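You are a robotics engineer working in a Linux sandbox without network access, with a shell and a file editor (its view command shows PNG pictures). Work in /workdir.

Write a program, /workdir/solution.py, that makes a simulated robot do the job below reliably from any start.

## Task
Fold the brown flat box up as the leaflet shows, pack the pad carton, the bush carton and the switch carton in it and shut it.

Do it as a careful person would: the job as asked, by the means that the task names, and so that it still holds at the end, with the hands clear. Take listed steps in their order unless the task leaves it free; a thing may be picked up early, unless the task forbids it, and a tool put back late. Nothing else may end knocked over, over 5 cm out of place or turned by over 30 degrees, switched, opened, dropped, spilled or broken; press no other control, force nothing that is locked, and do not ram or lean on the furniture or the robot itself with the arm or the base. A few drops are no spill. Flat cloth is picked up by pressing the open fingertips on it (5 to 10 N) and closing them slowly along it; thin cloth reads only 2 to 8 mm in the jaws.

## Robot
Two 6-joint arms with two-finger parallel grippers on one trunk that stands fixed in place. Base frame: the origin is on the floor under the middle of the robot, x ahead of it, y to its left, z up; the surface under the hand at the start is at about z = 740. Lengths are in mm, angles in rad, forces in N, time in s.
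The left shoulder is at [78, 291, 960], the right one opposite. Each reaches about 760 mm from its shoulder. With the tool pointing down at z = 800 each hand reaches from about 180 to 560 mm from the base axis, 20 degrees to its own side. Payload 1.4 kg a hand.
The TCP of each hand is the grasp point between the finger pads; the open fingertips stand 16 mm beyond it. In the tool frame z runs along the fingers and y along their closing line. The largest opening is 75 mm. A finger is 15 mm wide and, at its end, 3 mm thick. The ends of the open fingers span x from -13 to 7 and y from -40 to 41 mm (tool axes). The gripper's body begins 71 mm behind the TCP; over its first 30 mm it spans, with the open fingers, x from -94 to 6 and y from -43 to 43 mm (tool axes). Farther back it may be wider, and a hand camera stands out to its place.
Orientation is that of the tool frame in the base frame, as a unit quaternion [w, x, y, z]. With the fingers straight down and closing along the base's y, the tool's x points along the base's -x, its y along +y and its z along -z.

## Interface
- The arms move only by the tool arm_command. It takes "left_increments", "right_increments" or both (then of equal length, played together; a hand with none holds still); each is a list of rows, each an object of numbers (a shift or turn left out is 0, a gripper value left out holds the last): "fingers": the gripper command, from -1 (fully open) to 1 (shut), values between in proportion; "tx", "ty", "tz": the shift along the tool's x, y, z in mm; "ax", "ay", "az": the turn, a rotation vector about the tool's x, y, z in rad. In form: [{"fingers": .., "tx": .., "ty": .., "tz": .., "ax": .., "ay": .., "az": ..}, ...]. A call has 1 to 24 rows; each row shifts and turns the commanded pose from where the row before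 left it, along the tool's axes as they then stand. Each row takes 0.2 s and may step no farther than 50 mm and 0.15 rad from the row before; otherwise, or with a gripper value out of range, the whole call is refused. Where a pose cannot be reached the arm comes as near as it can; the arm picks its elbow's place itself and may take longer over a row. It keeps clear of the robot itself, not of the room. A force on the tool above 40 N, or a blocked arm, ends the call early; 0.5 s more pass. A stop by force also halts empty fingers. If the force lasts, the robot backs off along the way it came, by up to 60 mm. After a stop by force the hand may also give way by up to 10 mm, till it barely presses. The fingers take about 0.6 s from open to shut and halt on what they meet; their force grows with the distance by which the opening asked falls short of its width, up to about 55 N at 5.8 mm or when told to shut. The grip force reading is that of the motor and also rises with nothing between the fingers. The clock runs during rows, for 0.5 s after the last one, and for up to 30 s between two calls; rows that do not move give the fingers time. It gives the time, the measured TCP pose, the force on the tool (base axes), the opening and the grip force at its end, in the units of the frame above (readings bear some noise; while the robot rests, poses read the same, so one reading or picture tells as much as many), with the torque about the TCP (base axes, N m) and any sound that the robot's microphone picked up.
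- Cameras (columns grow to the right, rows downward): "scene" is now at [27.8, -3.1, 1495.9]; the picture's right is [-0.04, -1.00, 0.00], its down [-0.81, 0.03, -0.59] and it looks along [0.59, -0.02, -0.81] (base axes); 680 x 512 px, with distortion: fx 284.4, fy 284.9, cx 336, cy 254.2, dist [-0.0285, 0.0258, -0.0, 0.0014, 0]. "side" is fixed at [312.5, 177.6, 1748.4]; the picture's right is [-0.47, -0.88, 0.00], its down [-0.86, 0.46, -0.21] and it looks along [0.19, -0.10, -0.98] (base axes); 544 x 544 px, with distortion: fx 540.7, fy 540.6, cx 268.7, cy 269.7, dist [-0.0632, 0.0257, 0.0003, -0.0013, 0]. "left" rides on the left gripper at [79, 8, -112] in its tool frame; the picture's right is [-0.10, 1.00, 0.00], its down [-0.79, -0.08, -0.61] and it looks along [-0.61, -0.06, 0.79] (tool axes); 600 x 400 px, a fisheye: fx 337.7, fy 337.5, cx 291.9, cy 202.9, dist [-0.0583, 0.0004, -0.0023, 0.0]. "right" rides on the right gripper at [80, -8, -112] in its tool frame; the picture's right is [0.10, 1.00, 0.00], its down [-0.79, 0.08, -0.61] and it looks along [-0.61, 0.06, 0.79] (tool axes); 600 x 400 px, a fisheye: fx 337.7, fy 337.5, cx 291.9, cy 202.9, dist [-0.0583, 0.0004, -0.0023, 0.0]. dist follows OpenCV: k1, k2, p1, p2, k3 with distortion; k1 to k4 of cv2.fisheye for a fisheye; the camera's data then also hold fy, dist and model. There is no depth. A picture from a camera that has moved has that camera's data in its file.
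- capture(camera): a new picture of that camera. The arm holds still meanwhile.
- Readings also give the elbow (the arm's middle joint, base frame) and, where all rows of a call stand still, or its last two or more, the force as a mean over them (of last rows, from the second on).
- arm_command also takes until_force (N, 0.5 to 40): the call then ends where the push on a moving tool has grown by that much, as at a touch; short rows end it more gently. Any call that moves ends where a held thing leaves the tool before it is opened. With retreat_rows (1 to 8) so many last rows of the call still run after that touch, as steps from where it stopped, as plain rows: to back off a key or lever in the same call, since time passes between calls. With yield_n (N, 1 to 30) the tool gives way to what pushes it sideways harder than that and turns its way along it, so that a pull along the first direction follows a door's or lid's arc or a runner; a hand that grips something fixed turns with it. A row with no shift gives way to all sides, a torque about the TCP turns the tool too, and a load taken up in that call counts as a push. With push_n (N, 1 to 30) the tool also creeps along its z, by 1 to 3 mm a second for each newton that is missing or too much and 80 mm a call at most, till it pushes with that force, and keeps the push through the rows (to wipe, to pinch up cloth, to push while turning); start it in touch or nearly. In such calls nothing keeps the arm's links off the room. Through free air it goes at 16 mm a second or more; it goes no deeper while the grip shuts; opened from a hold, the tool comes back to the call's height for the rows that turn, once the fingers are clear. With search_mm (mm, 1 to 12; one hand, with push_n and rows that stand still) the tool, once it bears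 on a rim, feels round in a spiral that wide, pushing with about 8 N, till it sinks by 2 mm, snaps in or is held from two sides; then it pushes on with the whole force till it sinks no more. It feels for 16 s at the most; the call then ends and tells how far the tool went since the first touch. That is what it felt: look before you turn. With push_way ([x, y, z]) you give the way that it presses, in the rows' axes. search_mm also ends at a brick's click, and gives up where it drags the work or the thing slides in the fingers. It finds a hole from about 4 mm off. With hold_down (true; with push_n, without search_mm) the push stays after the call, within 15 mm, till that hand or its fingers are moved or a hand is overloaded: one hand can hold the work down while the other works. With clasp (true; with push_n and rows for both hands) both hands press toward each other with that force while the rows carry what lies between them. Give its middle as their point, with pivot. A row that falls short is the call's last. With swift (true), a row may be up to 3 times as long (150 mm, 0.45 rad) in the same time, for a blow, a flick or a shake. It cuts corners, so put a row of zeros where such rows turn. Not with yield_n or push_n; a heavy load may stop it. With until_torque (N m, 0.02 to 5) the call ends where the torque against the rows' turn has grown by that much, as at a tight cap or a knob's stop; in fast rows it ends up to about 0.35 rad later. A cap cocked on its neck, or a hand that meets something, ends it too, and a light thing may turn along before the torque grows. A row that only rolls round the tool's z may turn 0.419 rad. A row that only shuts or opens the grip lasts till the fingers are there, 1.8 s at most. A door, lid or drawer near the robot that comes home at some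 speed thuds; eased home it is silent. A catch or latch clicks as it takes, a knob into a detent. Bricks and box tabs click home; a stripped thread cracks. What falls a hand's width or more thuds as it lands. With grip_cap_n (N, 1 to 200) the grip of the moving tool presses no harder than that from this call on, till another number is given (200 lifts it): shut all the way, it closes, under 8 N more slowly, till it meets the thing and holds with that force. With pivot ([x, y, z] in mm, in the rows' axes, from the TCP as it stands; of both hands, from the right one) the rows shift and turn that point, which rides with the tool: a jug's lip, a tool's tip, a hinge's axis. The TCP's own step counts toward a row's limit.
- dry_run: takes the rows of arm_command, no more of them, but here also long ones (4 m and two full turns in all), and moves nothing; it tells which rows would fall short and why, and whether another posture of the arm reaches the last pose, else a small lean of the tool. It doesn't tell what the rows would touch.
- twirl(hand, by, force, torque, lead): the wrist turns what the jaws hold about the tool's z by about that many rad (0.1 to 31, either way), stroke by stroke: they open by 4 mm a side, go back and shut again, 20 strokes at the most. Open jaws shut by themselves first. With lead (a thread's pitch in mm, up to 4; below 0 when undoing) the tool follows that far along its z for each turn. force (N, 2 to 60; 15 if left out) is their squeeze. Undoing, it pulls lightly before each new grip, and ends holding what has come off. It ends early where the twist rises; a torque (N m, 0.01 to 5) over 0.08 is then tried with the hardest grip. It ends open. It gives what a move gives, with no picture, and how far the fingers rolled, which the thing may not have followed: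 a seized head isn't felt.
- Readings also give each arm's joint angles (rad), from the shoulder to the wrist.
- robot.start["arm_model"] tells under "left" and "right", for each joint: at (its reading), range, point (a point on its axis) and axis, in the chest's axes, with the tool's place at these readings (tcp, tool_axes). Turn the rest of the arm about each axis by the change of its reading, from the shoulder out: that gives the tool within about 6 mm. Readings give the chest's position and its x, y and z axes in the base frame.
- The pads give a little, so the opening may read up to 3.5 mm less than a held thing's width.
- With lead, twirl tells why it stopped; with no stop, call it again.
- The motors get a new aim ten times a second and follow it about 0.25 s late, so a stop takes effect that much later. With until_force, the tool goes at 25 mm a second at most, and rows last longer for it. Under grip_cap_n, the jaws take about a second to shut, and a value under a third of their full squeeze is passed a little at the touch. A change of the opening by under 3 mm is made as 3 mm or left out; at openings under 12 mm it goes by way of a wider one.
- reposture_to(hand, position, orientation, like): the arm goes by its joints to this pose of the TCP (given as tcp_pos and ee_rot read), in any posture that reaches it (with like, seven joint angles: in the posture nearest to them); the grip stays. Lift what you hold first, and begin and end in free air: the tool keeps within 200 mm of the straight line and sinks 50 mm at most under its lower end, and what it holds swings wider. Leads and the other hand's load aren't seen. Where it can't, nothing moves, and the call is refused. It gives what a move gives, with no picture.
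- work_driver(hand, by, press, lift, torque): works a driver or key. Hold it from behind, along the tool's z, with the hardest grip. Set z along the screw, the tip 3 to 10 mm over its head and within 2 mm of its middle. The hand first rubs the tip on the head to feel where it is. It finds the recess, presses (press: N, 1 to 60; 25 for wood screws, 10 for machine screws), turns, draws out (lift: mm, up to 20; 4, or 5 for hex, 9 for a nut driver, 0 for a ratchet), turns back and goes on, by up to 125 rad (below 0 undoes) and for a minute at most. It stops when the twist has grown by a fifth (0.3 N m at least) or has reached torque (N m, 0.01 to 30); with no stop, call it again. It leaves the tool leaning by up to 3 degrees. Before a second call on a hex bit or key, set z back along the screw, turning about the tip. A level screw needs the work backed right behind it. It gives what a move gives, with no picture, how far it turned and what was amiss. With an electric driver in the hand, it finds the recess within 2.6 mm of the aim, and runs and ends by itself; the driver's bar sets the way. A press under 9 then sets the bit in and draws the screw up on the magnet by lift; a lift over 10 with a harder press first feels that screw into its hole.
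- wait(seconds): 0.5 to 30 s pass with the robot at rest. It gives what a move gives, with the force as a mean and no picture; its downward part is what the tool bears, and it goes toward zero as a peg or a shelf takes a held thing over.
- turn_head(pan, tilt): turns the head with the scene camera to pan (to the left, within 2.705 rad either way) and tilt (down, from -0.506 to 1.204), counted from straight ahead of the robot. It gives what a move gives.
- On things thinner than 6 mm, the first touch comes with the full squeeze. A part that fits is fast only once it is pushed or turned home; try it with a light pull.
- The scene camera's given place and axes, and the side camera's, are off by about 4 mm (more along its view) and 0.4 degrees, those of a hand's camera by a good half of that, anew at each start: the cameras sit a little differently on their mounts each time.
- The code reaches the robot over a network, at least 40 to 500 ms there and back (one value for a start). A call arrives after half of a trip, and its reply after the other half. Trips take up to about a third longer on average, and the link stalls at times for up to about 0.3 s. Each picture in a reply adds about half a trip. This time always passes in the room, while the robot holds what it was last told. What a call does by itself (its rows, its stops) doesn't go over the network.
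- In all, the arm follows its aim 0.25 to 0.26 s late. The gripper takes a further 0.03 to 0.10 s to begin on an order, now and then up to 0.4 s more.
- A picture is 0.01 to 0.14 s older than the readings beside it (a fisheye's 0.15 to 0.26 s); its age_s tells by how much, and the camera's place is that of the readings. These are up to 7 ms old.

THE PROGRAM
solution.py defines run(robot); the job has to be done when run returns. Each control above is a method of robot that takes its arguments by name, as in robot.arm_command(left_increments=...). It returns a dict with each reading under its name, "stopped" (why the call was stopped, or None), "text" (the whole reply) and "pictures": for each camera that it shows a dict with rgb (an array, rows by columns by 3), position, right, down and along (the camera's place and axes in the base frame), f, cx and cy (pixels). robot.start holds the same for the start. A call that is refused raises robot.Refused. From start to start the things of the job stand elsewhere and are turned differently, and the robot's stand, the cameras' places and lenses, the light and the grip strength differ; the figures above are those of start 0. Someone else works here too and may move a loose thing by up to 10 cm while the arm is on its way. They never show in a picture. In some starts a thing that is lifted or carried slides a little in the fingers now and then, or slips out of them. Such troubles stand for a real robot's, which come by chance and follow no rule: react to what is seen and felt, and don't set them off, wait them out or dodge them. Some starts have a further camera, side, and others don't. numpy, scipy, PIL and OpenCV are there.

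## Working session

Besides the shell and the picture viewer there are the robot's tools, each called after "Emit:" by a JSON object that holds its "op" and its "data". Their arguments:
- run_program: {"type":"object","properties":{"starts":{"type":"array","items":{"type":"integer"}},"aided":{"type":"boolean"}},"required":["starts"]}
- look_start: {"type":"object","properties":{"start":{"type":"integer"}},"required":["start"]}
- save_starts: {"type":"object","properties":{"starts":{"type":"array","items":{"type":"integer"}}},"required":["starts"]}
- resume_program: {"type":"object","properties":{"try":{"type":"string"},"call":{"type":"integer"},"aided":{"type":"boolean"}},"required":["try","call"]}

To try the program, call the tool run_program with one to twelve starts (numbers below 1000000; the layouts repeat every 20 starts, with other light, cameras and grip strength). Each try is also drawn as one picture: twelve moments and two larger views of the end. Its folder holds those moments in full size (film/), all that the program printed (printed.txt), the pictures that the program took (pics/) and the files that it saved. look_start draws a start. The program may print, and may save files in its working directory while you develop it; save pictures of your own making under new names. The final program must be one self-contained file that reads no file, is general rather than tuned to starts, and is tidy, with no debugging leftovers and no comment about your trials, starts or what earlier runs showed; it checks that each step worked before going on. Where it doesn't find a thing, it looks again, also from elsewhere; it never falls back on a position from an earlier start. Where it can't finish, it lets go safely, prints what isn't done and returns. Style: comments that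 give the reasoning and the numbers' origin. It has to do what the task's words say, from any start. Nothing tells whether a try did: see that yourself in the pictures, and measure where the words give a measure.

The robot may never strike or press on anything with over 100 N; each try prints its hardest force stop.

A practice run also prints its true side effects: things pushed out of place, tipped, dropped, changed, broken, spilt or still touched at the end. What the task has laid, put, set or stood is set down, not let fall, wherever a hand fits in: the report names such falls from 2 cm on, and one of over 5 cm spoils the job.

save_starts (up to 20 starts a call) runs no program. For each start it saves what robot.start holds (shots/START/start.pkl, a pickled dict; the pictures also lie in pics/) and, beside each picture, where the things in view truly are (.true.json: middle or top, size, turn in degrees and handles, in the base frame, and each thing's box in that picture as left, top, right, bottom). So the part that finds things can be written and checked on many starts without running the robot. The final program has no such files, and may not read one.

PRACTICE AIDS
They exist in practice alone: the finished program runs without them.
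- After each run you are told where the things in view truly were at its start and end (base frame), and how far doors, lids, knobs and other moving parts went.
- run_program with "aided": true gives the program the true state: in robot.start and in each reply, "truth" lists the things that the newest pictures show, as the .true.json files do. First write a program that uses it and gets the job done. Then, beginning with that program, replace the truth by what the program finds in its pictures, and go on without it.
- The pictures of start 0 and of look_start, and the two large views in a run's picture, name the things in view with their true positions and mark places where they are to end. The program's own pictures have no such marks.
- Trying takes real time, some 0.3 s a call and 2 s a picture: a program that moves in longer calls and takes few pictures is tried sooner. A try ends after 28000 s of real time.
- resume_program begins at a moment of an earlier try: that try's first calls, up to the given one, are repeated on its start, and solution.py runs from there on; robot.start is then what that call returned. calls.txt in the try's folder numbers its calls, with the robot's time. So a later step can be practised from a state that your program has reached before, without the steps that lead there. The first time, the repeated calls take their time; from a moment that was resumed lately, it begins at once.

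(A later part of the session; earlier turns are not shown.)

View /workdir/pics/scenes0.png

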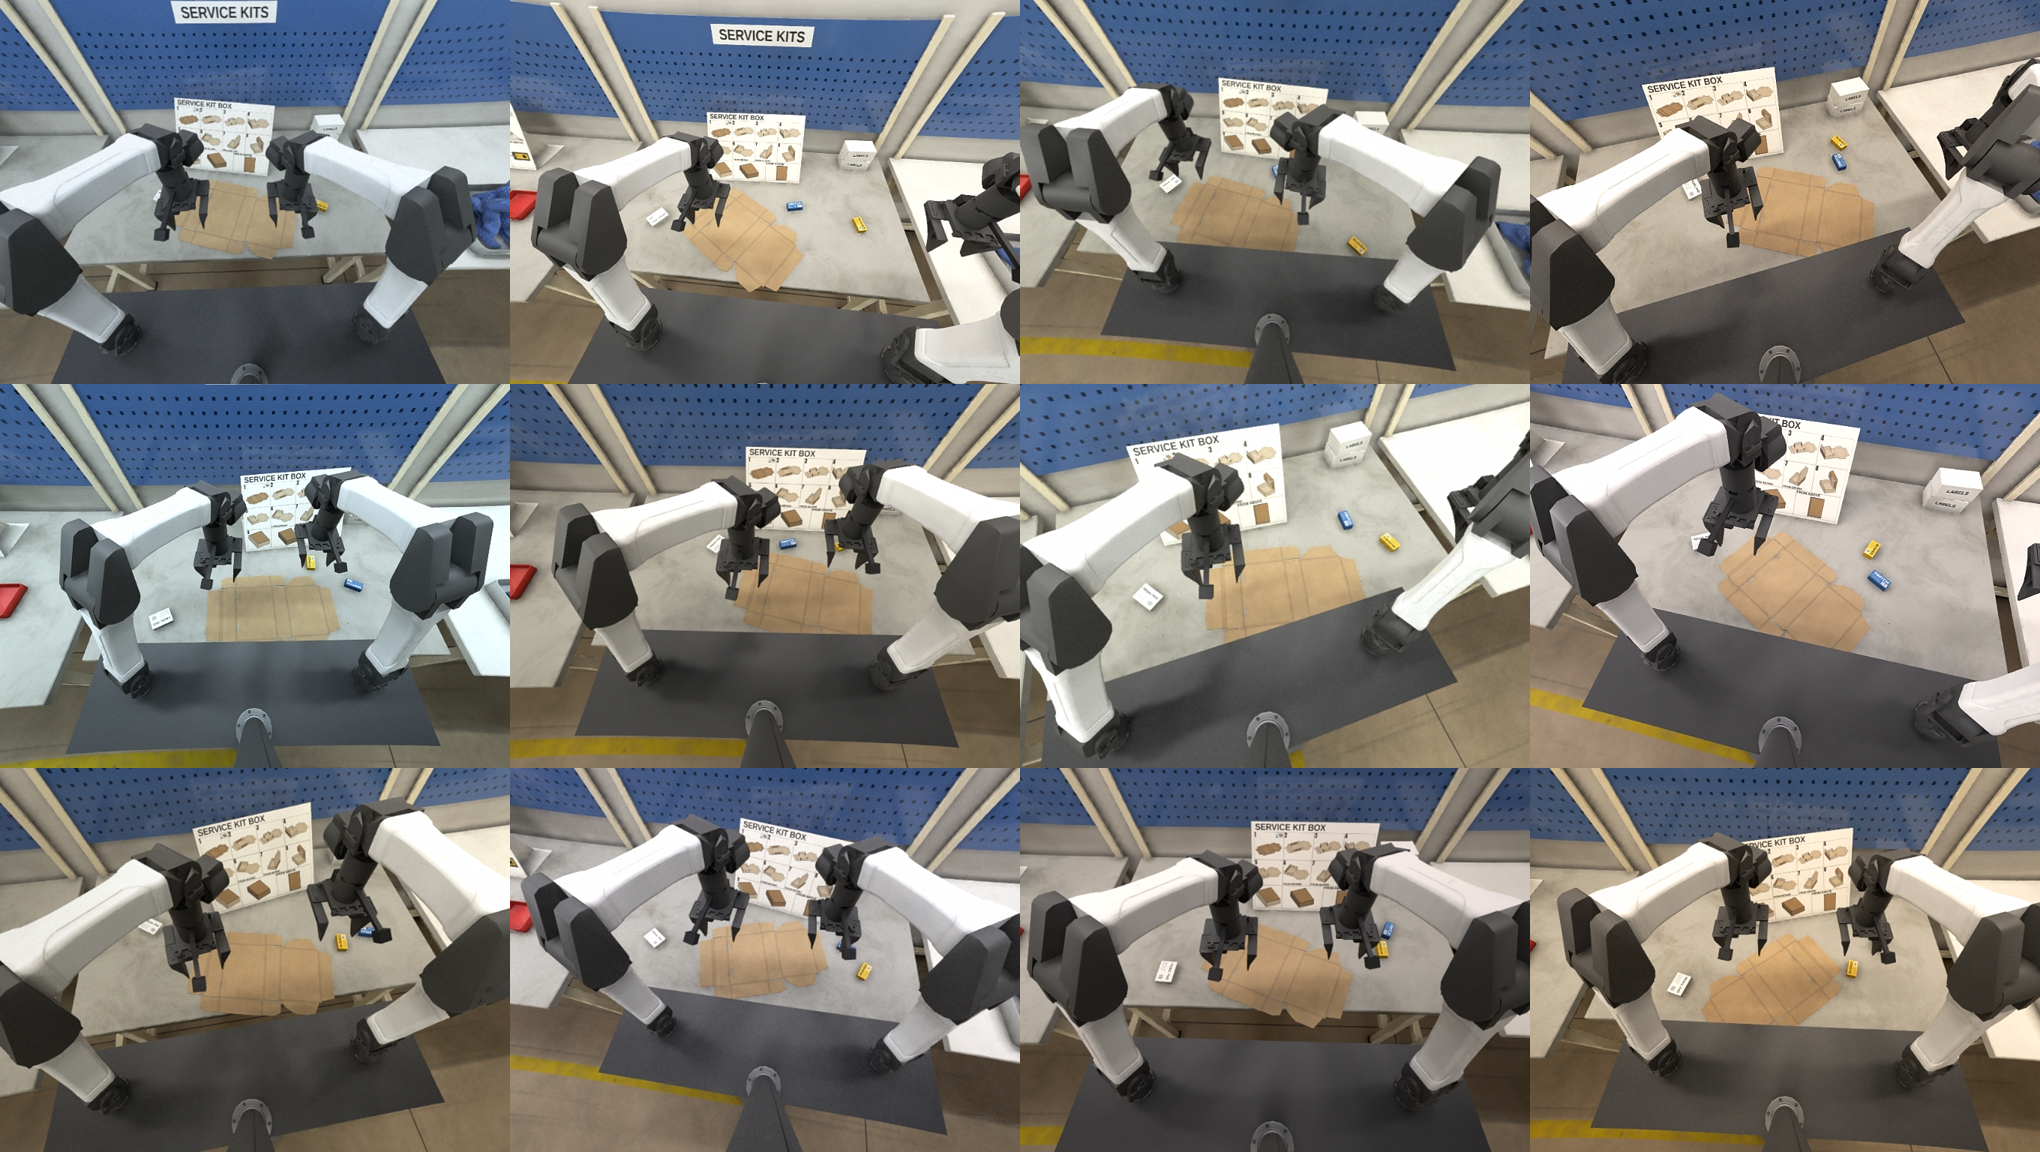

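View /workdir/pics/leaf0.png

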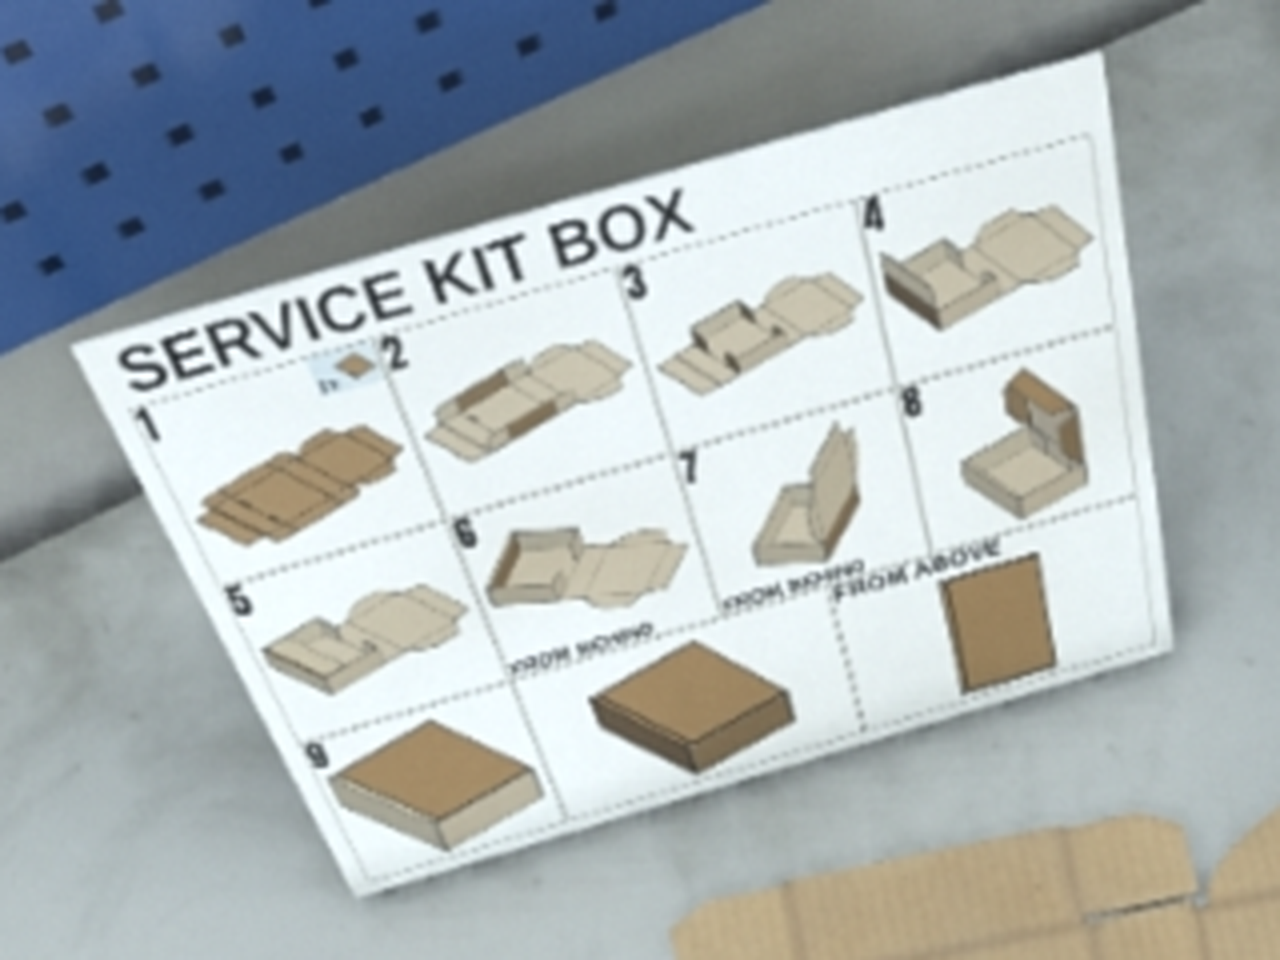

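```bash
mkdir -p /workdir/dev && cd /workdir && cat > dev/base.py <<'E'
import numpy as np, cv2
from scipy.spatial.transform import Rotation as Rot
np.set_printoptions(suppress=True,precision=2,linewidth=200)
def qmat(q): return Rot.from_quat([q[1],q[2],q[3],q[0]]).as_matrix()
def rv(v): return Rot.from_rotvec(v).as_matrix()
def Rz(a): return rv([0,0,a])
def unit(v):
    v=np.asarray(v,float); return v/np.linalg.norm(v)
DOWN=np.diag([-1.,1,-1])
class Bot:
    def __init__(s,robot):
        s.r=robot; s.last=robot.start
        s.cmd={h:s.read(h) for h in('left','right')}
    def read(s,h):
        return np.array(s.last[h+'_tcp_pos'],float),qmat(s.last[h+'_ee_rot'])
    def rows(s,h,p,R,step=30,astep=.12,n=None,f=None):
        p0,R0=s.cmd[h]; p=np.array(p,float)
        w=Rot.from_matrix(R0.T@R).as_rotvec()
        n=n or int(max(1,np.ceil(np.linalg.norm(p-p0)/step),np.ceil(np.linalg.norm(w)/astep)))
        out=[]
        for i in range(n):
            Ri=R0@rv(w*i/n); t=Ri.T@(p-p0)/n
            d=dict(tx=t[0],ty=t[1],tz=t[2],ax=w[0]/n,ay=w[1]/n,az=w[2]/n)
            if f is not None: d['fingers']=f
            out.append({k:float(v) for k,v in d.items()})
        return out
    def go(s,h,p,R=None,step=30,f=None,**kw):
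        if R is None: R=s.cmd[h][1]
        rows=s.rows(h,p,R,step,f=f)
        for i in range(0,len(rows),24):
            s.last=s.r.arm_command(**{h+'_increments':rows[i:i+24]},**kw)
        s.cmd[h]=(np.array(p,float),R)
        pm,Rm=s.read(h)
        print(h,'cmd',np.array(p),'err',pm-p,np.degrees(Rot.from_matrix(Rm@R.T).as_rotvec()),'F',s.last[h+'_ft_force'],s.last['stopped'],'t',s.last['t'],list(s.last.get('pictures',{})))
        return s.last
E
cat > dev/e1.py <<'E'
def run(robot):
    b=Bot(robot)
    r=b.go('right',[300,-420,1000],DOWN)
    print(r['text']); print(r.keys())
    r=b.go('left',[300,420,1000],DOWN)
    robot.capture(camera='scene'); r=robot.capture(camera='side'); print(r['text']); print(r.keys())
    for y in (-100,0):
        b.go('right',[400,y,900],DOWN); robot.capture(camera='right')
    b.go('right',[420,-50,830],DOWN); robot.capture(camera='right')
    R=rv([0,-.55,0])@DOWN
    b.go('right',[560,0,900],R); robot.capture(camera='right')
    R=rv([0,-.3,0])@DOWN
    b.go('right',[610,30,860],R); robot.capture(camera='right')
    b.go('right',[300,-420,1000],DOWN)
    b.go('left',[450,180,850],DOWN); robot.capture(camera='left')
    b.go('left',[450,180,800],DOWN,f=1); robot.capture(camera='left'); robot.capture(camera='side')
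    print(robot.dry_run(left_increments=[dict(tx=-500)]))
    print([a for a in dir(robot)])
E
cat dev/base.py dev/e1.py > solution.py
```

```text
(no output)
```

Emit:
{"op": "run_program", "data": {"starts": [0], "aided": true}}

```text
start 0: the program ran to its end; ended at 23 s after 21 calls; force stops 0; side effects: none; picture: runs/003_start0/film.png
truly, at the start (base frame, mm): brown flat box middle [474.0, 96.0, 741.0], turned 164.0 degrees; pad carton middle [552.0, 339.0, 748.0], turned -108.0 degrees; brown flat box inside top [473.0, 95.0, 743.0], turned 164.0 degrees; bush carton middle [488.0, -307.0, 750.0], turned 61.0 degrees; switch carton middle [596.0, -232.0, 751.0], turned -68.0 degrees; brown flat box right lid wing middle [309.0, -57.0, 741.0], turned to 0.0 degrees (shut 90.0, open 0.0); brown flat box lid flap middle [398.0, -170.0, 741.0], turned to 0.0 degrees (shut 90.0, open 0.0); brown flat box lid middle [422.0, -86.0, 741.0], turned to -0.0 degrees (shut 90.0, open 0.0); brown flat box right side middle [351.0, 131.0, 741.0], turned to 0.0 degrees (shut 90.0, open 0.0); brown flat box right front ear middle [378.0, 225.0, 741.0], turned to -0.0 degrees (shut 90.0, open 0.0); brown flat box right back ear middle [325.0, 38.0, 741.0], turned to 0.0 degrees (shut 90.0, open 0.0); brown flat box back wall middle [447.0, 3.0, 741.0], turned to -0.0 degrees (shut 90.0, open 0.0); brown flat box left lid wing middle [533.0, -121.0, 741.0], turned to 0.0 degrees (shut 90.0, open 0.0); brown flat box front wall middle [500.0, 190.0, 741.0], turned to -0.0 degrees (shut 90.0, open 0.0); brown flat box wall top middle [508.0, 218.0, 741.0], turned to -0.0 degrees (shut 90.0, open 0.0); brown flat box inner wall middle [516.0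, 245.0, 741.0], turned to -0.0 degrees (shut 90.0, open 0.0)
truly, at the end (base frame, mm): brown flat box middle [474.0, 96.0, 741.0], turned 164.0 degrees; pad carton middle [552.0, 339.0, 748.0], turned -108.0 degrees; brown flat box inside top [473.0, 95.0, 743.0], turned 164.0 degrees; bush carton middle [488.0, -307.0, 750.0], turned 61.0 degrees; switch carton middle [596.0, -232.0, 751.0], turned -68.0 degrees; brown flat box front wall middle [500.0, 190.0, 741.0], turned to -0.0 degrees (shut 90.0, open 0.0); brown flat box wall top middle [508.0, 218.0, 741.0], turned to -0.0 degrees (shut 90.0, open 0.0); brown flat box right front ear middle [378.0, 225.0, 741.0], turned to -0.0 degrees (shut 90.0, open 0.0); brown flat box inner wall middle [516.0, 245.0, 741.0], turned to -0.0 degrees (shut 90.0, open 0.0); brown flat box right side middle [351.0, 131.0, 741.0], turned to 0.0 degrees (shut 90.0, open 0.0); brown flat box left front ear middle [622.0, 155.0, 741.0], turned to -0.0 degrees (shut 90.0, open 0.0); brown flat box back wall middle [447.0, 3.0, 741.0], turned to -0.0 degrees (shut 90.0, open 0.0); brown flat box left side middle [596.0, 61.0, 741.0], turned to 0.0 degrees (shut 90.0, open 0.0); brown flat box right back ear middle [325.0, 38.0, 741.0], turned to 0.0 degrees (shut 90.0, open 0.0); brown flat box left back ear middle [569.0, -32.0, 741.0], turned to 0.0 degrees (shut 90.0, open 0.0); brown flat box lid middle [422.0, -86.0, 741.0], turned to -0.0 degrees (shut 90.0, open 0.0)
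truly, parts that move: brown flat box right lid wing turns from 90 (shut) to 0 (open) degrees: 0 at the start, 0 to 0 on the way, 0 at the end; brown flat box lid flap turns from 90 (shut) to 0 (open) degrees: 0 at the start, 0 to 0 on the way, 0 at the end; brown flat box lid turns from 90 (shut) to 0 (open) degrees: -0 at the start, -0 to -0 on the way, -0 at the end; brown flat box right side turns from 90 (shut) to 0 (open) degrees: 0 at the start, 0 to 0 on the way, 0 at the end; brown flat box right front ear turns from 90 (shut) to 0 (open) degrees: -0 at the start, -0 to -0 on the way, -0 at the end; brown flat box right back ear turns from 90 (shut) to 0 (open) degrees: 0 at the start, 0 to 0 on the way, 0 at the end; brown flat box back wall turns from 90 (shut) to 0 (open) degrees: -0 at the start, -0 to -0 on the way, -0 at the end; brown flat box left lid wing turns from 90 (shut) to 0 (open) degrees: 0 at the start, 0 to 0 on the way, 0 at the end
'centre': [508.0, 218.0, 741.0], 'moves': 'turns', 'axis': [0.96, -0.27, 0.0], 'pivot': [507.0, 214.0, 741.0], 'now': -0.0, 'shut_open': [90.0, 0.0]}, {'name': 'brown flat box right front ear', 'centre': [378.0, 225.0, 741.0], 'handles': [[388.0, 245.0, 741.0]], 'moves': 'turns', 'axis': [0.96, -0.27, 0.0], 'pivot': [369.0, 197.0, 741.0], 'now': -0.0, 'shut_open': [90.0, 0.0]}, {'name': 'brown flat box inner wall', 'centre': [516.0, 245.0, 741.0], 'handles': [[521.0, 261.0, 741.0]], 'moves': 'turns', 'axis': [0.96, -0.27, 0.0], 'pivot': [509.0, 221.0, 741.0], 'now': -0.0, 'shut_open': [90.0, 0.0]}, {'name': 'brown flat box right side', 'centre': [351.0, 131.0, 741.0], 'moves': 'turns', 'axis': [0.27, 0.96, 0.0], 'pivot': [376.0, 124.0, 741.0], 'now': 0.0, 'shut_open': [90.0, 0.0]}, {'name': 'brown flat box left front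 ear', 'centre': [622.0, 155.0, 741.0], 'handles': [[619.0, 180.0, 741.0]], 'moves': 'turns', 'axis': [0.96, -0.27, 0.0], 'pivot': [615.0, 127.0, 741.0], 'now': -0.0, 'shut_open': [90.0, 0.0]}, {'name': 'brown flat box back wall', 'centre': [447.0, 3.0, 741.0], 'moves': 'turns', 'axis': [-0.96, 0.27, 0.0], 'pivot': [454.0, 27.0, 741.0], 'now': -0.0, 'shut_open': [90.0, 0.0]}, {'name': 'brown flat box left side', 'centre': [596.0, 61.0, 741.0], 'moves': 'turns', 'axis': [-0.27, -0.96, 0.0], 'pivot': [571.0, 68.0, 741.0], 'now': 0.0, 'shut_open': [90.0, 0.0]}, {'name': 'brown flat box right back ear', 'centre': [325.0, 38.0, 741.0], 'handles': [[323.0, 16.0, 741.0]], 'moves': 'turns', 'axis': [-0.96, 0.27, 0.0], 'pivot': [332.0, 66.0, 741.0], 'now': 0.0, 'shut_open': [90.0, 0.0]}, {'name': 'brown flat box left back ear', 'centre': [569.0, -32.0, 741.0], 'handles': [[553.0, -50.0, 741.0]], 'moves': 'turns', 'axis': [-0.96, 0.27, 0.0], 'pivot': [578.0, -4.0, 741.0], 'now': 0.0, 'shut_open': [90.0, 0.0]}, {'name': 'brown flat box lid', 'centre': [422.0, -86.0, 741.0], 'moves': 'turns', 'axis': [-0.96, 0.27, 0.0], 'pivot': [440.0, -22.0, 741.0], 'now': -0.0, 'shut_open': [90.0, 0.0]}], 'pictures': {}}
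['Refused', '__class__', '__delattr__', '__dict__', '__dir__', '__doc__', '__eq__', '__firstlineno__', '__format__', '__ge__', '__getattr__', '__getattribute__', '__getstate__', '__gt__', '__hash__', '__init__', '__init_subclass__', '__le__', '__lt__', '__module__', '__ne__', '__new__', '__reduce__', '__reduce_ex__', '__repr__', '__setattr__', '__sizeof__', '__static_attributes__', '__str__', '__subclasshook__', '__weakref__', '_answer', '_n', 'start']
```

```bash
cd /workdir; ls -R runs/003_start0; cut -c1-700 runs/003_start0/printed.txt; cat runs/003_start0/calls.txt | cut -c1-200
```

```text
runs/003_start0:
calls.txt
film
film.png
pics
printed.txt
solution.py

runs/003_start0/film:
00_0s.png
01_0s.png
02_5s.png
03_5s.png
04_5s.png
05_5s.png
06_12s.png
07_12s.png
08_19s.png
09_19s.png
10_23s.png
11_23s.png

runs/003_start0/pics:
000_left.json
000_left.png
000_right.json
000_right.png
000_scene.json
000_scene.png
000_side.json
000_side.png
004_scene.json
004_scene.png
005_side.json
005_side.png
007_right.json
007_right.png
009_right.json
009_right.png
012_right.json
012_right.png
014_right.json
014_right.png
016_right.json
016_right.png
020_left.json
020_left.png
022_left.json
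022_left.png
023_side.json
023_side.png
right cmd [ 300 -420 1000] err [-0.4  0.7  1.9] [-0.46  0.11 -0.23] F [-3.7, 1.4, -1.7] None t 2.6 []
t: 2.6
left_tcp_pos: [297.2, 149.6, 984.3]
left_ee_rot: [0.0, 0.002, 1.0, -0.005]
left_ft_force: [0.8, 0.7, 0.0]
left_wrist_torque: [0.01, 0.03, -0.01]
left_opening: 75.1
left_gripper_force: 0.1
left_joint angles: [0.487, 0.175, 0.0, 1.618, 1.344, 1.56, 0.483]
left_elbow: [118.0, 269.0, 1219.9]
right_tcp_pos: [299.6, -419.3, 1001.9]
right_ee_rot: [-0.001, 0.002, 1.0, -0.004]
right_ft_force: [-3.7, 1.4, -1.7]
right_wrist_torque: [-0.07, -0.05, -0.03]
right_opening: 75.1
right_gripper_force: 0.1
right_joint angles: [-0.393, 0.136, 0.0, 1.593, 1.41, 1.58, -0.389]
right_elbow: [112.0, -320.9, 1221.8]
right joints allow a turn about the tool's z of: [2.618, -1.745]
chest position: [-0.1, -0.0, 960.0]
chest axes: [[1.0, 0.0, 0.0], [0.0, 1.0, 0.0], [0.0, 0.0, 1.0]]
head pan, tilt: [-0.042, 0.942]
dict_keys(['stopped', 'text', 't', 'left_tcp_pos', 'left_ee_rot', 'left_ft_force', 'left_wrist_torque', 'left_opening', 'left_gripper_force', 'left_joint angles', 'left_elbow', 'right_tcp_pos', 'right_ee_rot', 'right_ft_force', 'right_wrist_torque', 'right_opening', 'right_gripper_force', 'right_joint angles', 'right_elbow', "right joints allow a turn about the tool's z of", 'chest position', 'chest axes', 'head pan, tilt', 'truth', 'pictures'])
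left cmd [ 300  420 1000] err [-1.1  0.8 -0.3] [0.8  0.23 0.11] F [-2.5, -1.3, -1.9] None t 5.2 []
taken
dict_keys(['stopped', 'text', 'taken', 'truth', 'pictures'])
right cmd [ 400 -100  900] err [-0.8 -0.2  2.8] [ 0.69 -0.34  0.34] F [-3.8, -2.3, -0.5] None t 8.6 []
right cmd [400   0 900] err [-2.4  0.   4.1] [ 0.8  -0.11  0.34] F [-5.7, -4.5, -0.9] None t 10.2 []
right cmd [420 -50 830] err [-4.8  3.3 -4.6] [-0.11  0.92 -0.11] F [2.7, 2.3, 0.6] None t 11.5 []
right cmd [560   0 900] err [1.5 0.9 6. ] [ 0.99 -0.65 -0.55] F [-0.1, -0.2, -0.3] None t 13.5 []
right cmd [610  30 860] err [-48.5 -29.2  45.8] [  0.92 -14.97  -0.68] F [0.1, -0.5, 0.5] None t 14.4 []
right cmd [ 300 -420 1000] err [-77.  -29.7 -43.2] [ -0.34 -14.36  -0.23] F [1.5, 0.9, -0.6] None t 19.0 []
left cmd [450 180 850] err [-2.4  0.7  2.2] [-0.46  0.11 -0.11] F [-4.9, 0.8, -1.1] None t 21.8 []
left cmd [450 180 800] err [ 2.6 -1.1  7.4] [-0.34 -0.69 -0.11] F [0.3, 0.4, 1.0] None t 23.0 []
{'stopped': None, 'text': 'left hand would fall short: row 1 (row 1: joint 4 at its end (1 is at the shoulder); short by 417.0 mm and 0.0 rad; no clear posture reaches the last pose from here)', 'left hand would fall short': 'row 1 (row 1: joint 4 at its end (1 is at the shoulder); short by 417.0 mm and 0.0 rad; no clear posture reaches the last pose from here)', 'truth': [{'name': 'brown flat box', 'centre': [474.0, 96.0, 741.0], 'size': [203.0, 143.0, 3.0], 'yaw': 164.0, 'tilt': 0, 'foot_top_z': [740.0, 743.0]}, {'name': 'pad carton', 'centre': [552.0, 339.0, 748.0], 'size': [74.0, 54.0, 17.0], 'yaw': -108.0, 'tilt': 0, 'foot_top_z': [740.0, 757.0]}, {'name': 'brown flat box inside', 'top'
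['Refused', '__class__', '__delattr__', '__dict__', '__dir__', '__doc__', '__eq__', '__firstlineno__', '__format__', '__ge__', '__getattr__', '__getattribute__', '__getstate__', '__gt__', '__hash__', '__init__', '__init_subclass__', '__le__', '__lt__', '__module__', '__ne__', '__new__', '__reduce__', '__reduce_ex__', '__repr__', '__setattr__', '__sizeof__', '__static_attributes__', '__str__', '__subclasshook__', '__weakref__', '_answer', '_n', 'start']
1 2.6 s arm_command
2 5.2 s arm_command
3 5.3 s capture
4 5.5 s capture
5 8.6 s arm_command
6 8.7 s capture
7 10.2 s arm_command
8 10.2 s capture
9 11.5 s arm_command
10 11.6 s capture
11 13.5 s arm_command
12 13.6 s capture
13 14.4 s arm_command
14 14.5 s capture
15 19.0 s arm_command
16 21.8 s arm_command
17 21.9 s capture
18 23.0 s arm_command
19 23.1 s capture
20 23.2 s capture
21 23.4 s dry_run
```

View /workdir/runs/003_start0/film.png

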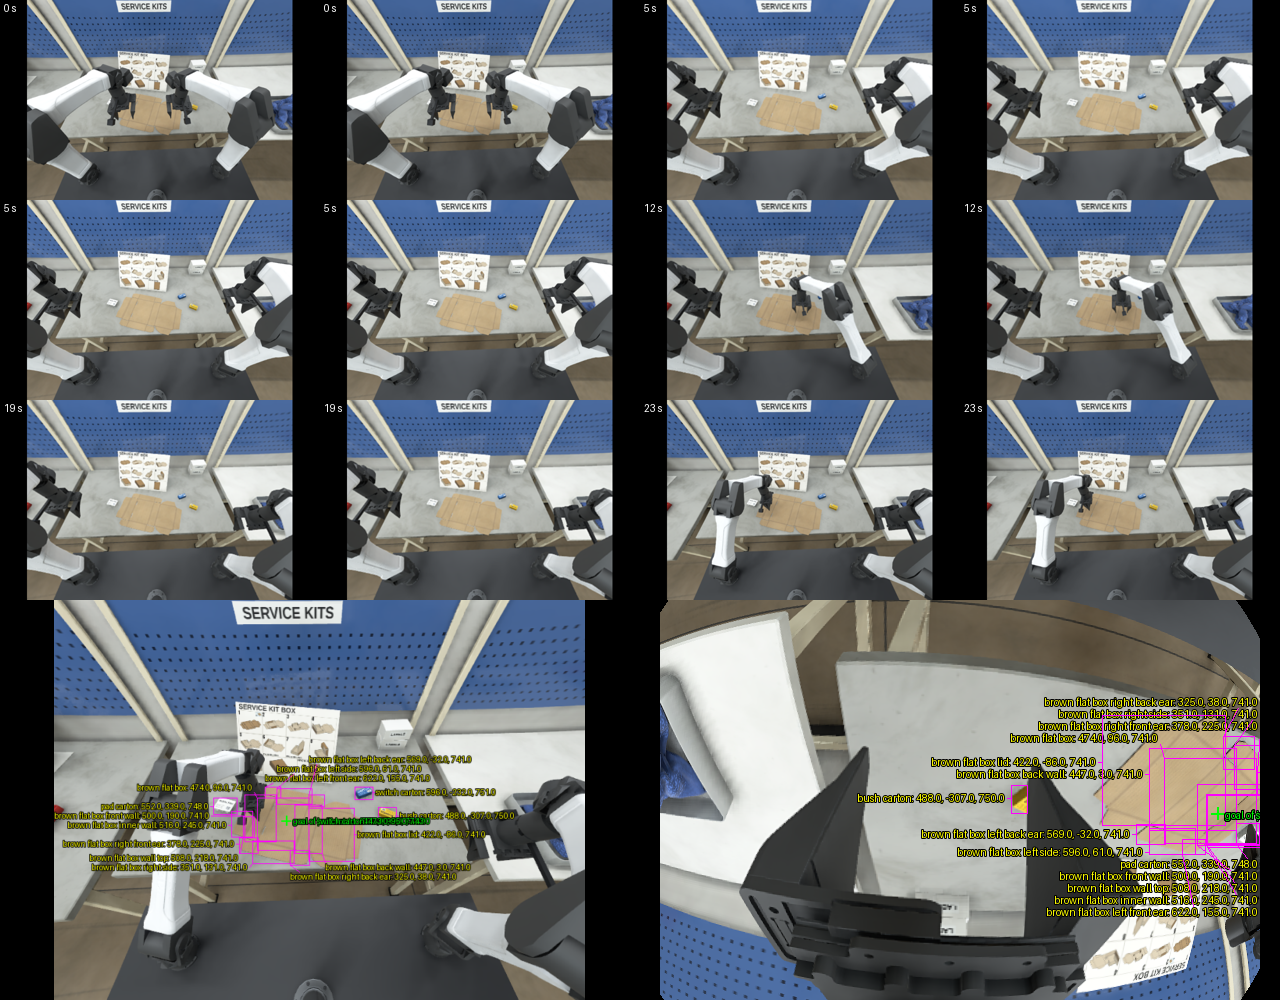

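```bash
cd /workdir; cat > dev/mont.py <<'E'
import sys
from PIL import Image, ImageDraw
out=sys.argv[1]; cols=int(sys.argv[2]); sc=float(sys.argv[3]); fs=sys.argv[4:]
ims=[Image.open(f).convert('RGB') for f in fs]
ims=[im.resize((int(im.width*sc),int(im.height*sc)),Image.LANCZOS) for im in ims]
w=max(i.width for i in ims);h=max(i.height for i in ims)
M=Image.new('RGB',(w*cols,h*((len(ims)+cols-1)//cols)))
for i,(im,f) in enumerate(zip(ims,fs)):
    ImageDraw.Draw(im).text((3,3),f.split('/')[-1],fill=(255,0,0))
    M.paste(im,(i%cols*w,i//cols*h))
M.save(out)
E
cd runs/003_start0/pics; python3 /workdir/dev/mont.py /workdir/pics/m.png 2 1.5 007_right.png 012_right.png 014_right.png 020_left.png 022_left.png 009_right.png; python3 /workdir/dev/mont.py /workdir/pics/m2.png 1 2 005_side.png
```

```text
(no output)
```

View /workdir/pics/m.png

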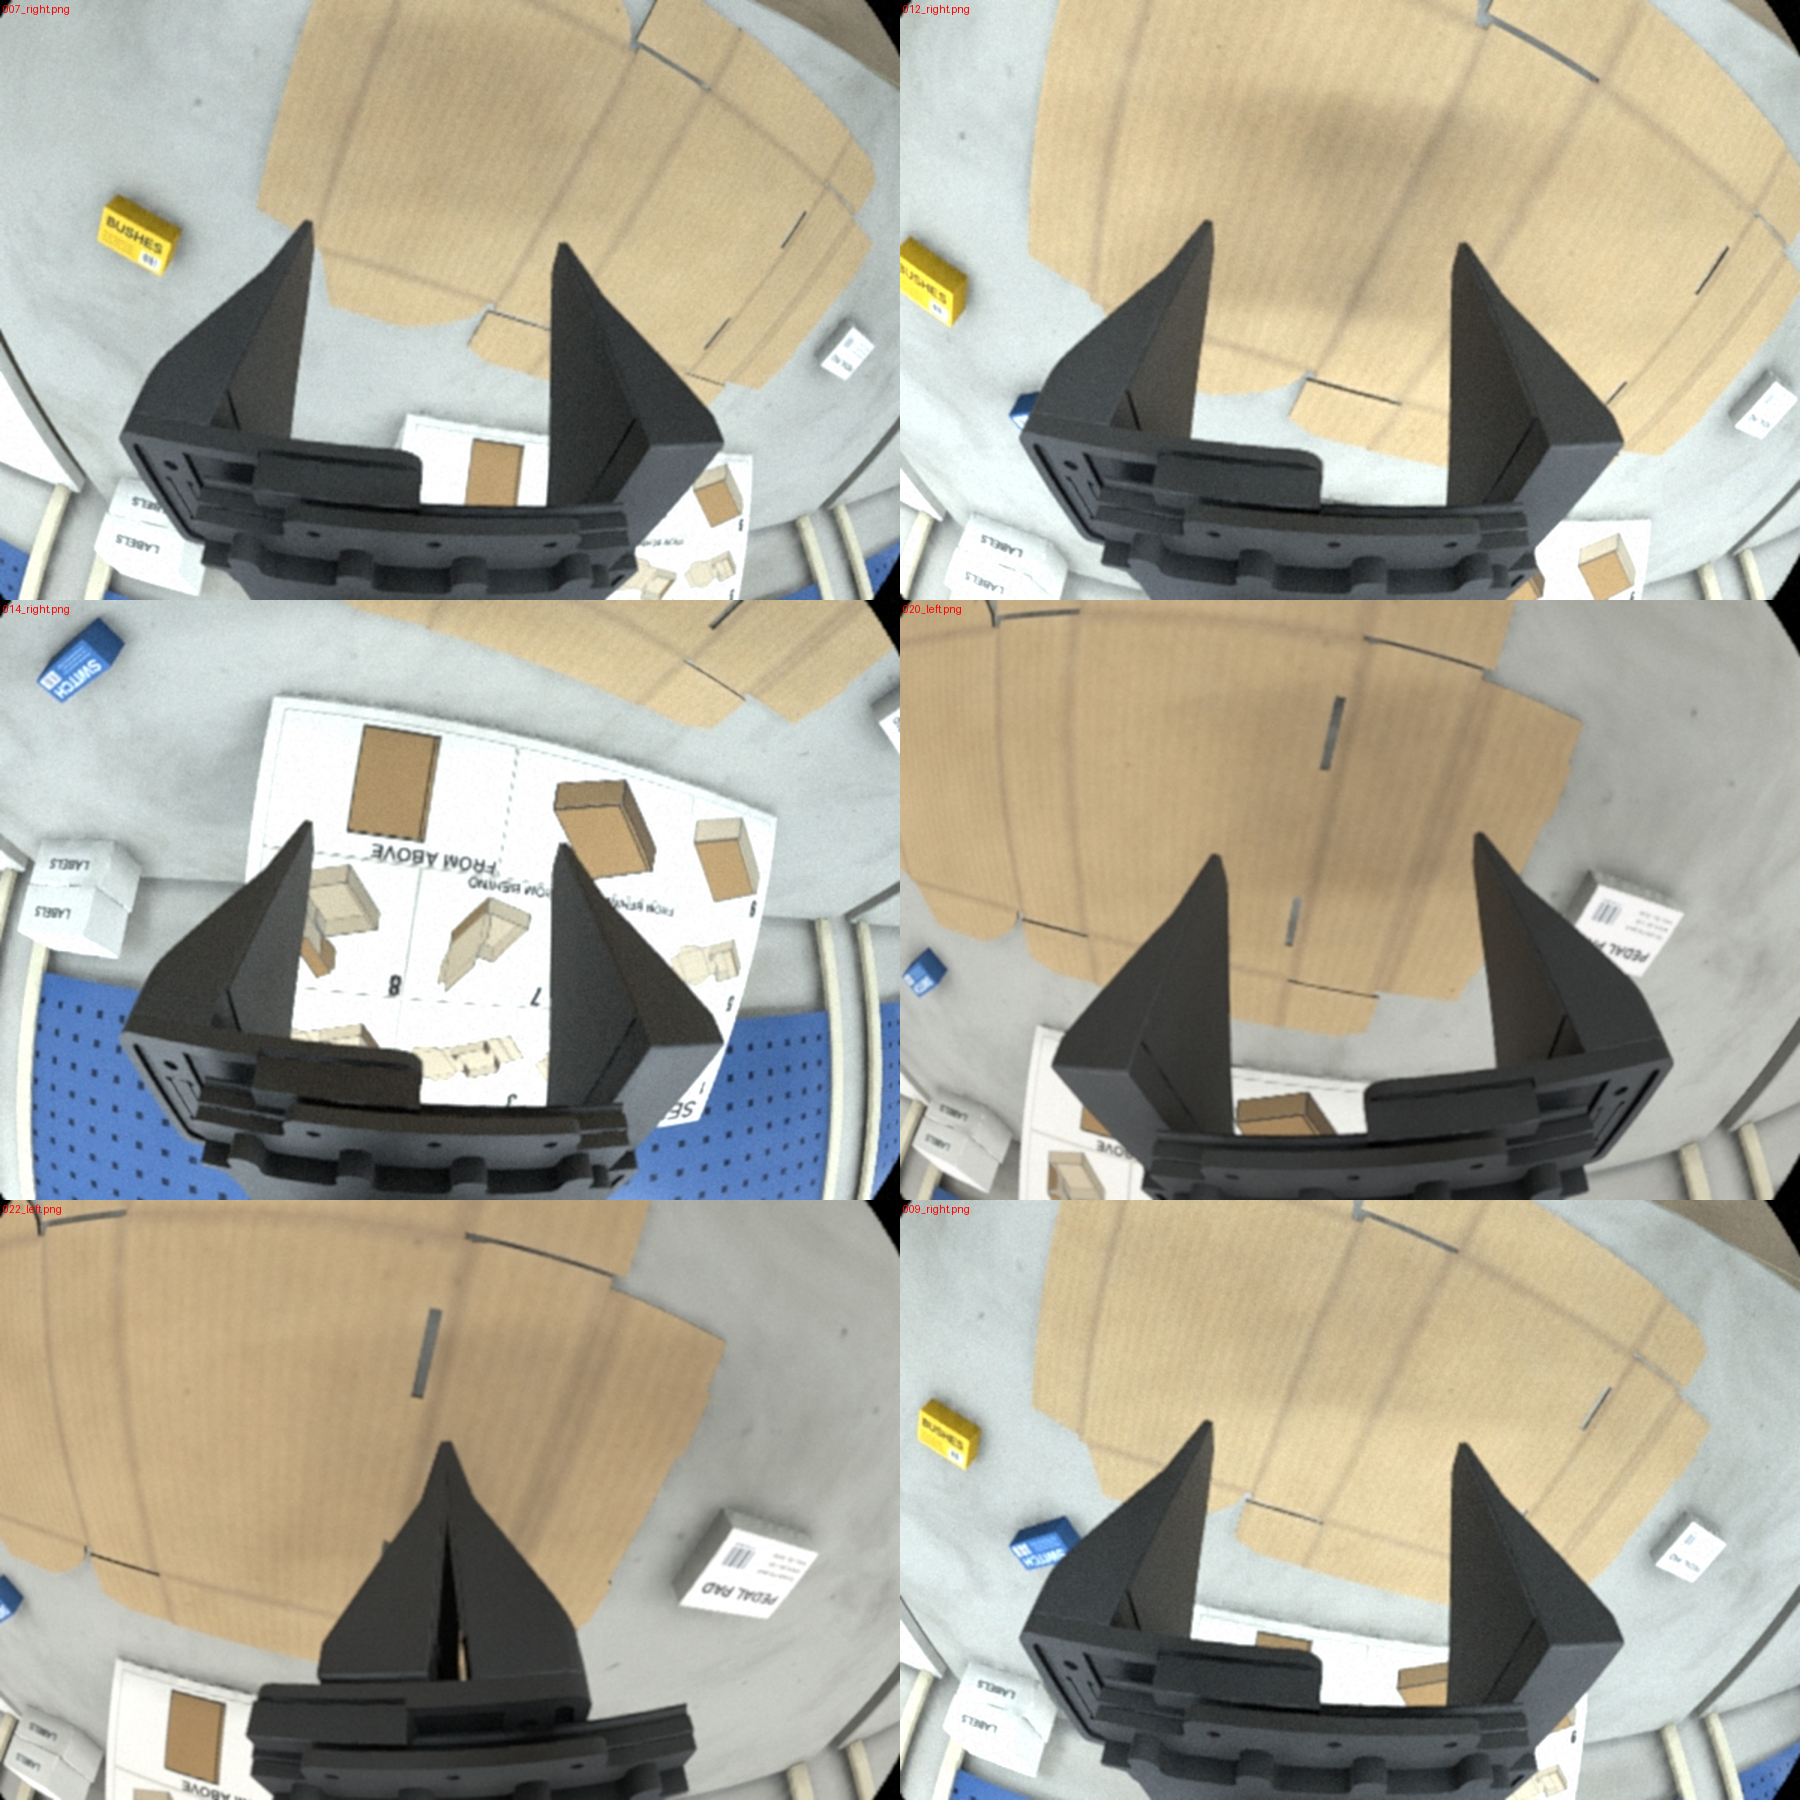

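View /workdir/pics/m2.png

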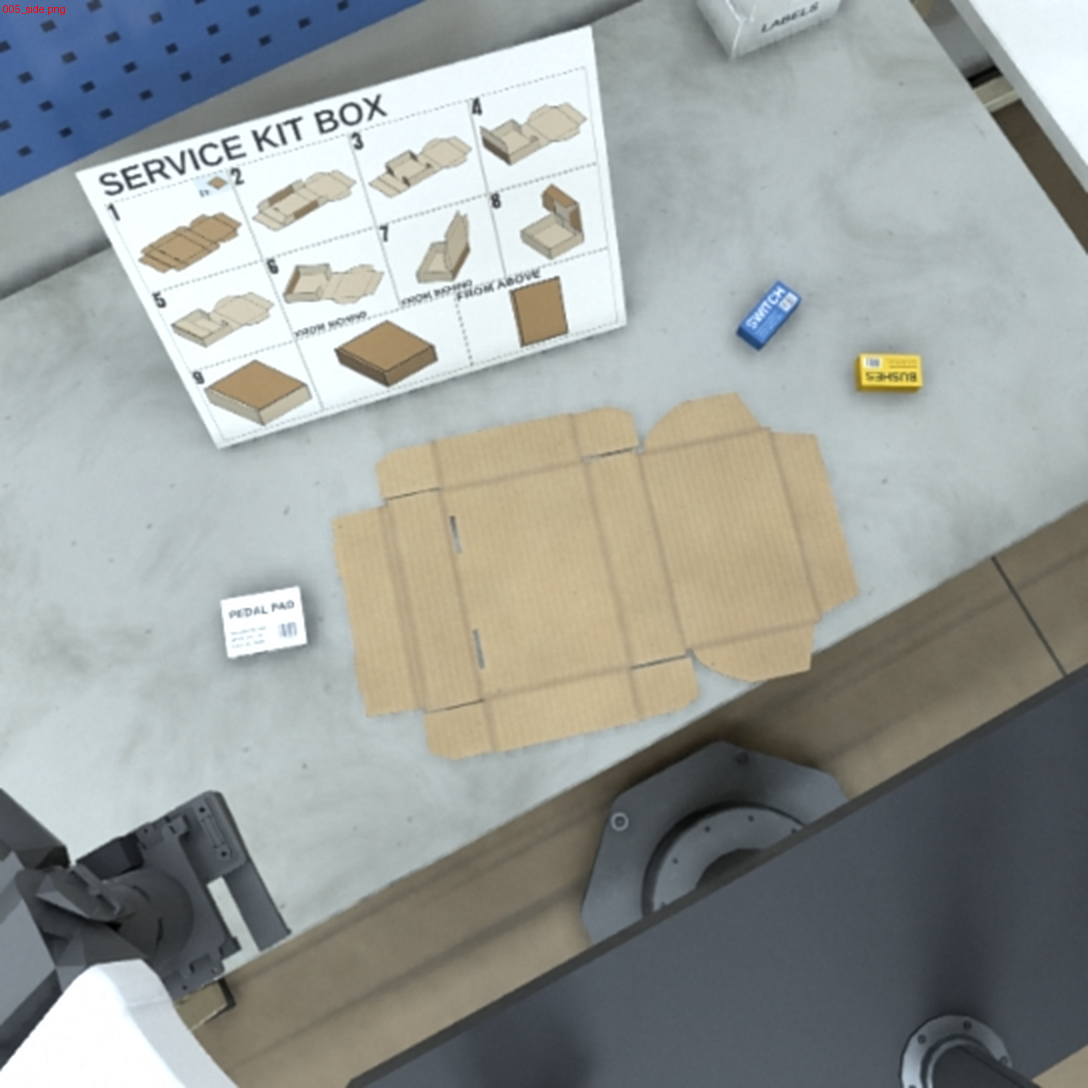

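```bash
cd /workdir; cat > dev/camlib.py <<'E'
import numpy as np, cv2, json
from PIL import Image
class Cam:
    def __init__(s,d):
        s.rgb=d.get('rgb'); s.p=np.array(d['position'],float)
        R=np.array([d['right'],d['down'],d['along']],float).T
        u,_,v=np.linalg.svd(R); s.R=u@v
        s.fx=d['f']; s.fy=d.get('fy',d['f']); s.cx=d['cx']; s.cy=d['cy']
        s.k=np.array(d.get('dist',[0]*5),float); s.fish=d.get('model')=='fisheye'
    def proj_cam(s,X):
        x,y,z=X[...,0],X[...,1],X[...,2]; k=s.k
        if s.fish:
            r=np.hypot(x,y)+1e-9; t=np.arctan2(r,z); t2=t*t
            g=t*(1+t2*(k[0]+t2*(k[1]+t2*(k[2]+t2*k[3]))))/r
            u,v=x*g,y*g
        else:
            z=np.maximum(z,1e-3); x=x/z;y=y/z;r2=x*x+y*y
            g=1+r2*(k[0]+r2*(k[1]+r2*k[4]))
            u=x*g+2*k[2]*x*y+k[3]*(r2+2*x*x); v=y*g+k[2]*(r2+2*y*y)+2*k[3]*x*y
        return np.stack([u*s.fx+s.cx,v*s.fy+s.cy],-1)
    def proj(s,P): return s.proj_cam((np.asarray(P,float)-s.p)@s.R)
    def ray(s,uv):
        uv=np.asarray(uv,float); a=(uv[...,0]-s.cx)/s.fx; b=(uv[...,1]-s.cy)/s.fy; k=s.k
        if s.fish:
            g=np.hypot(a,b)+1e-9; t=g.copy()
            for _ in range(12):
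                t2=t*t; t=np.minimum(g/(1+t2*(k[0]+t2*(k[1]+t2*(k[2]+t2*k[3])))),1.7)
            d=np.stack([a/g*np.sin(t),b/g*np.sin(t),np.cos(t)],-1)
        else:
            x,y=a.copy(),b.copy()
            for _ in range(20):
                r2=x*x+y*y; g=1+r2*(k[0]+r2*(k[1]+r2*k[4]))
                x,y=.5*x+.5*(a-2*k[2]*x*y-k[3]*(r2+2*x*x))/g,.5*y+.5*(b-k[2]*(r2+2*y*y)-2*k[3]*x*y)/g
            d=np.stack([x,y,np.ones_like(x)],-1); d/=np.linalg.norm(d,axis=-1,keepdims=True)
        return d@s.R.T
    def on_plane(s,uv,z):
        d=s.ray(uv); return s.p+d*((z-s.p[2])/d[...,2])[...,None]
def load(f):
    f=f.replace('.png','')
    d=json.load(open(f+'.json')); d['rgb']=np.array(Image.open(f+'.png').convert('RGB')); return Cam(d)
E
cat > dev/rect.py <<'E'
import sys; sys.path.insert(0,'dev')
from camlib import *
c=load('runs/003_start0/pics/005_side')
a=np.radians(164.3); R=np.array([[np.cos(a),-np.sin(a),0],[np.sin(a),np.cos(a),0],[0,0,1]])
S=3.5
ys=np.arange(-200,320,1/S); xs=np.arange(-170,170,1/S)
Y,X=np.meshgrid(ys,xs)
P=np.stack([X,Y,0*X+2],-1)@R.T+[474,96,741]
uv=c.proj(P).astype('f4')
im=cv2.remap(c.rgb,uv[...,0],uv[...,1],cv2.INTER_CUBIC)
for y in range(-200,320,20): cv2.putText(im,str(y),(int((y+200)*S),12),0,.4,(255,0,0)); cv2.line(im,(int((y+200)*S),0),(int((y+200)*S),30),(255,0,0))
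for x in range(-160,170,20): cv2.putText(im,str(x),(0,int((x+170)*S)),0,.4,(255,0,0)); cv2.line(im,(0,int((x+170)*S)),(40,int((x+170)*S)),(255,0,0))
Image.fromarray(im).save('pics/rect.png')
E
python3 dev/rect.py
```

```text
(no output)
```

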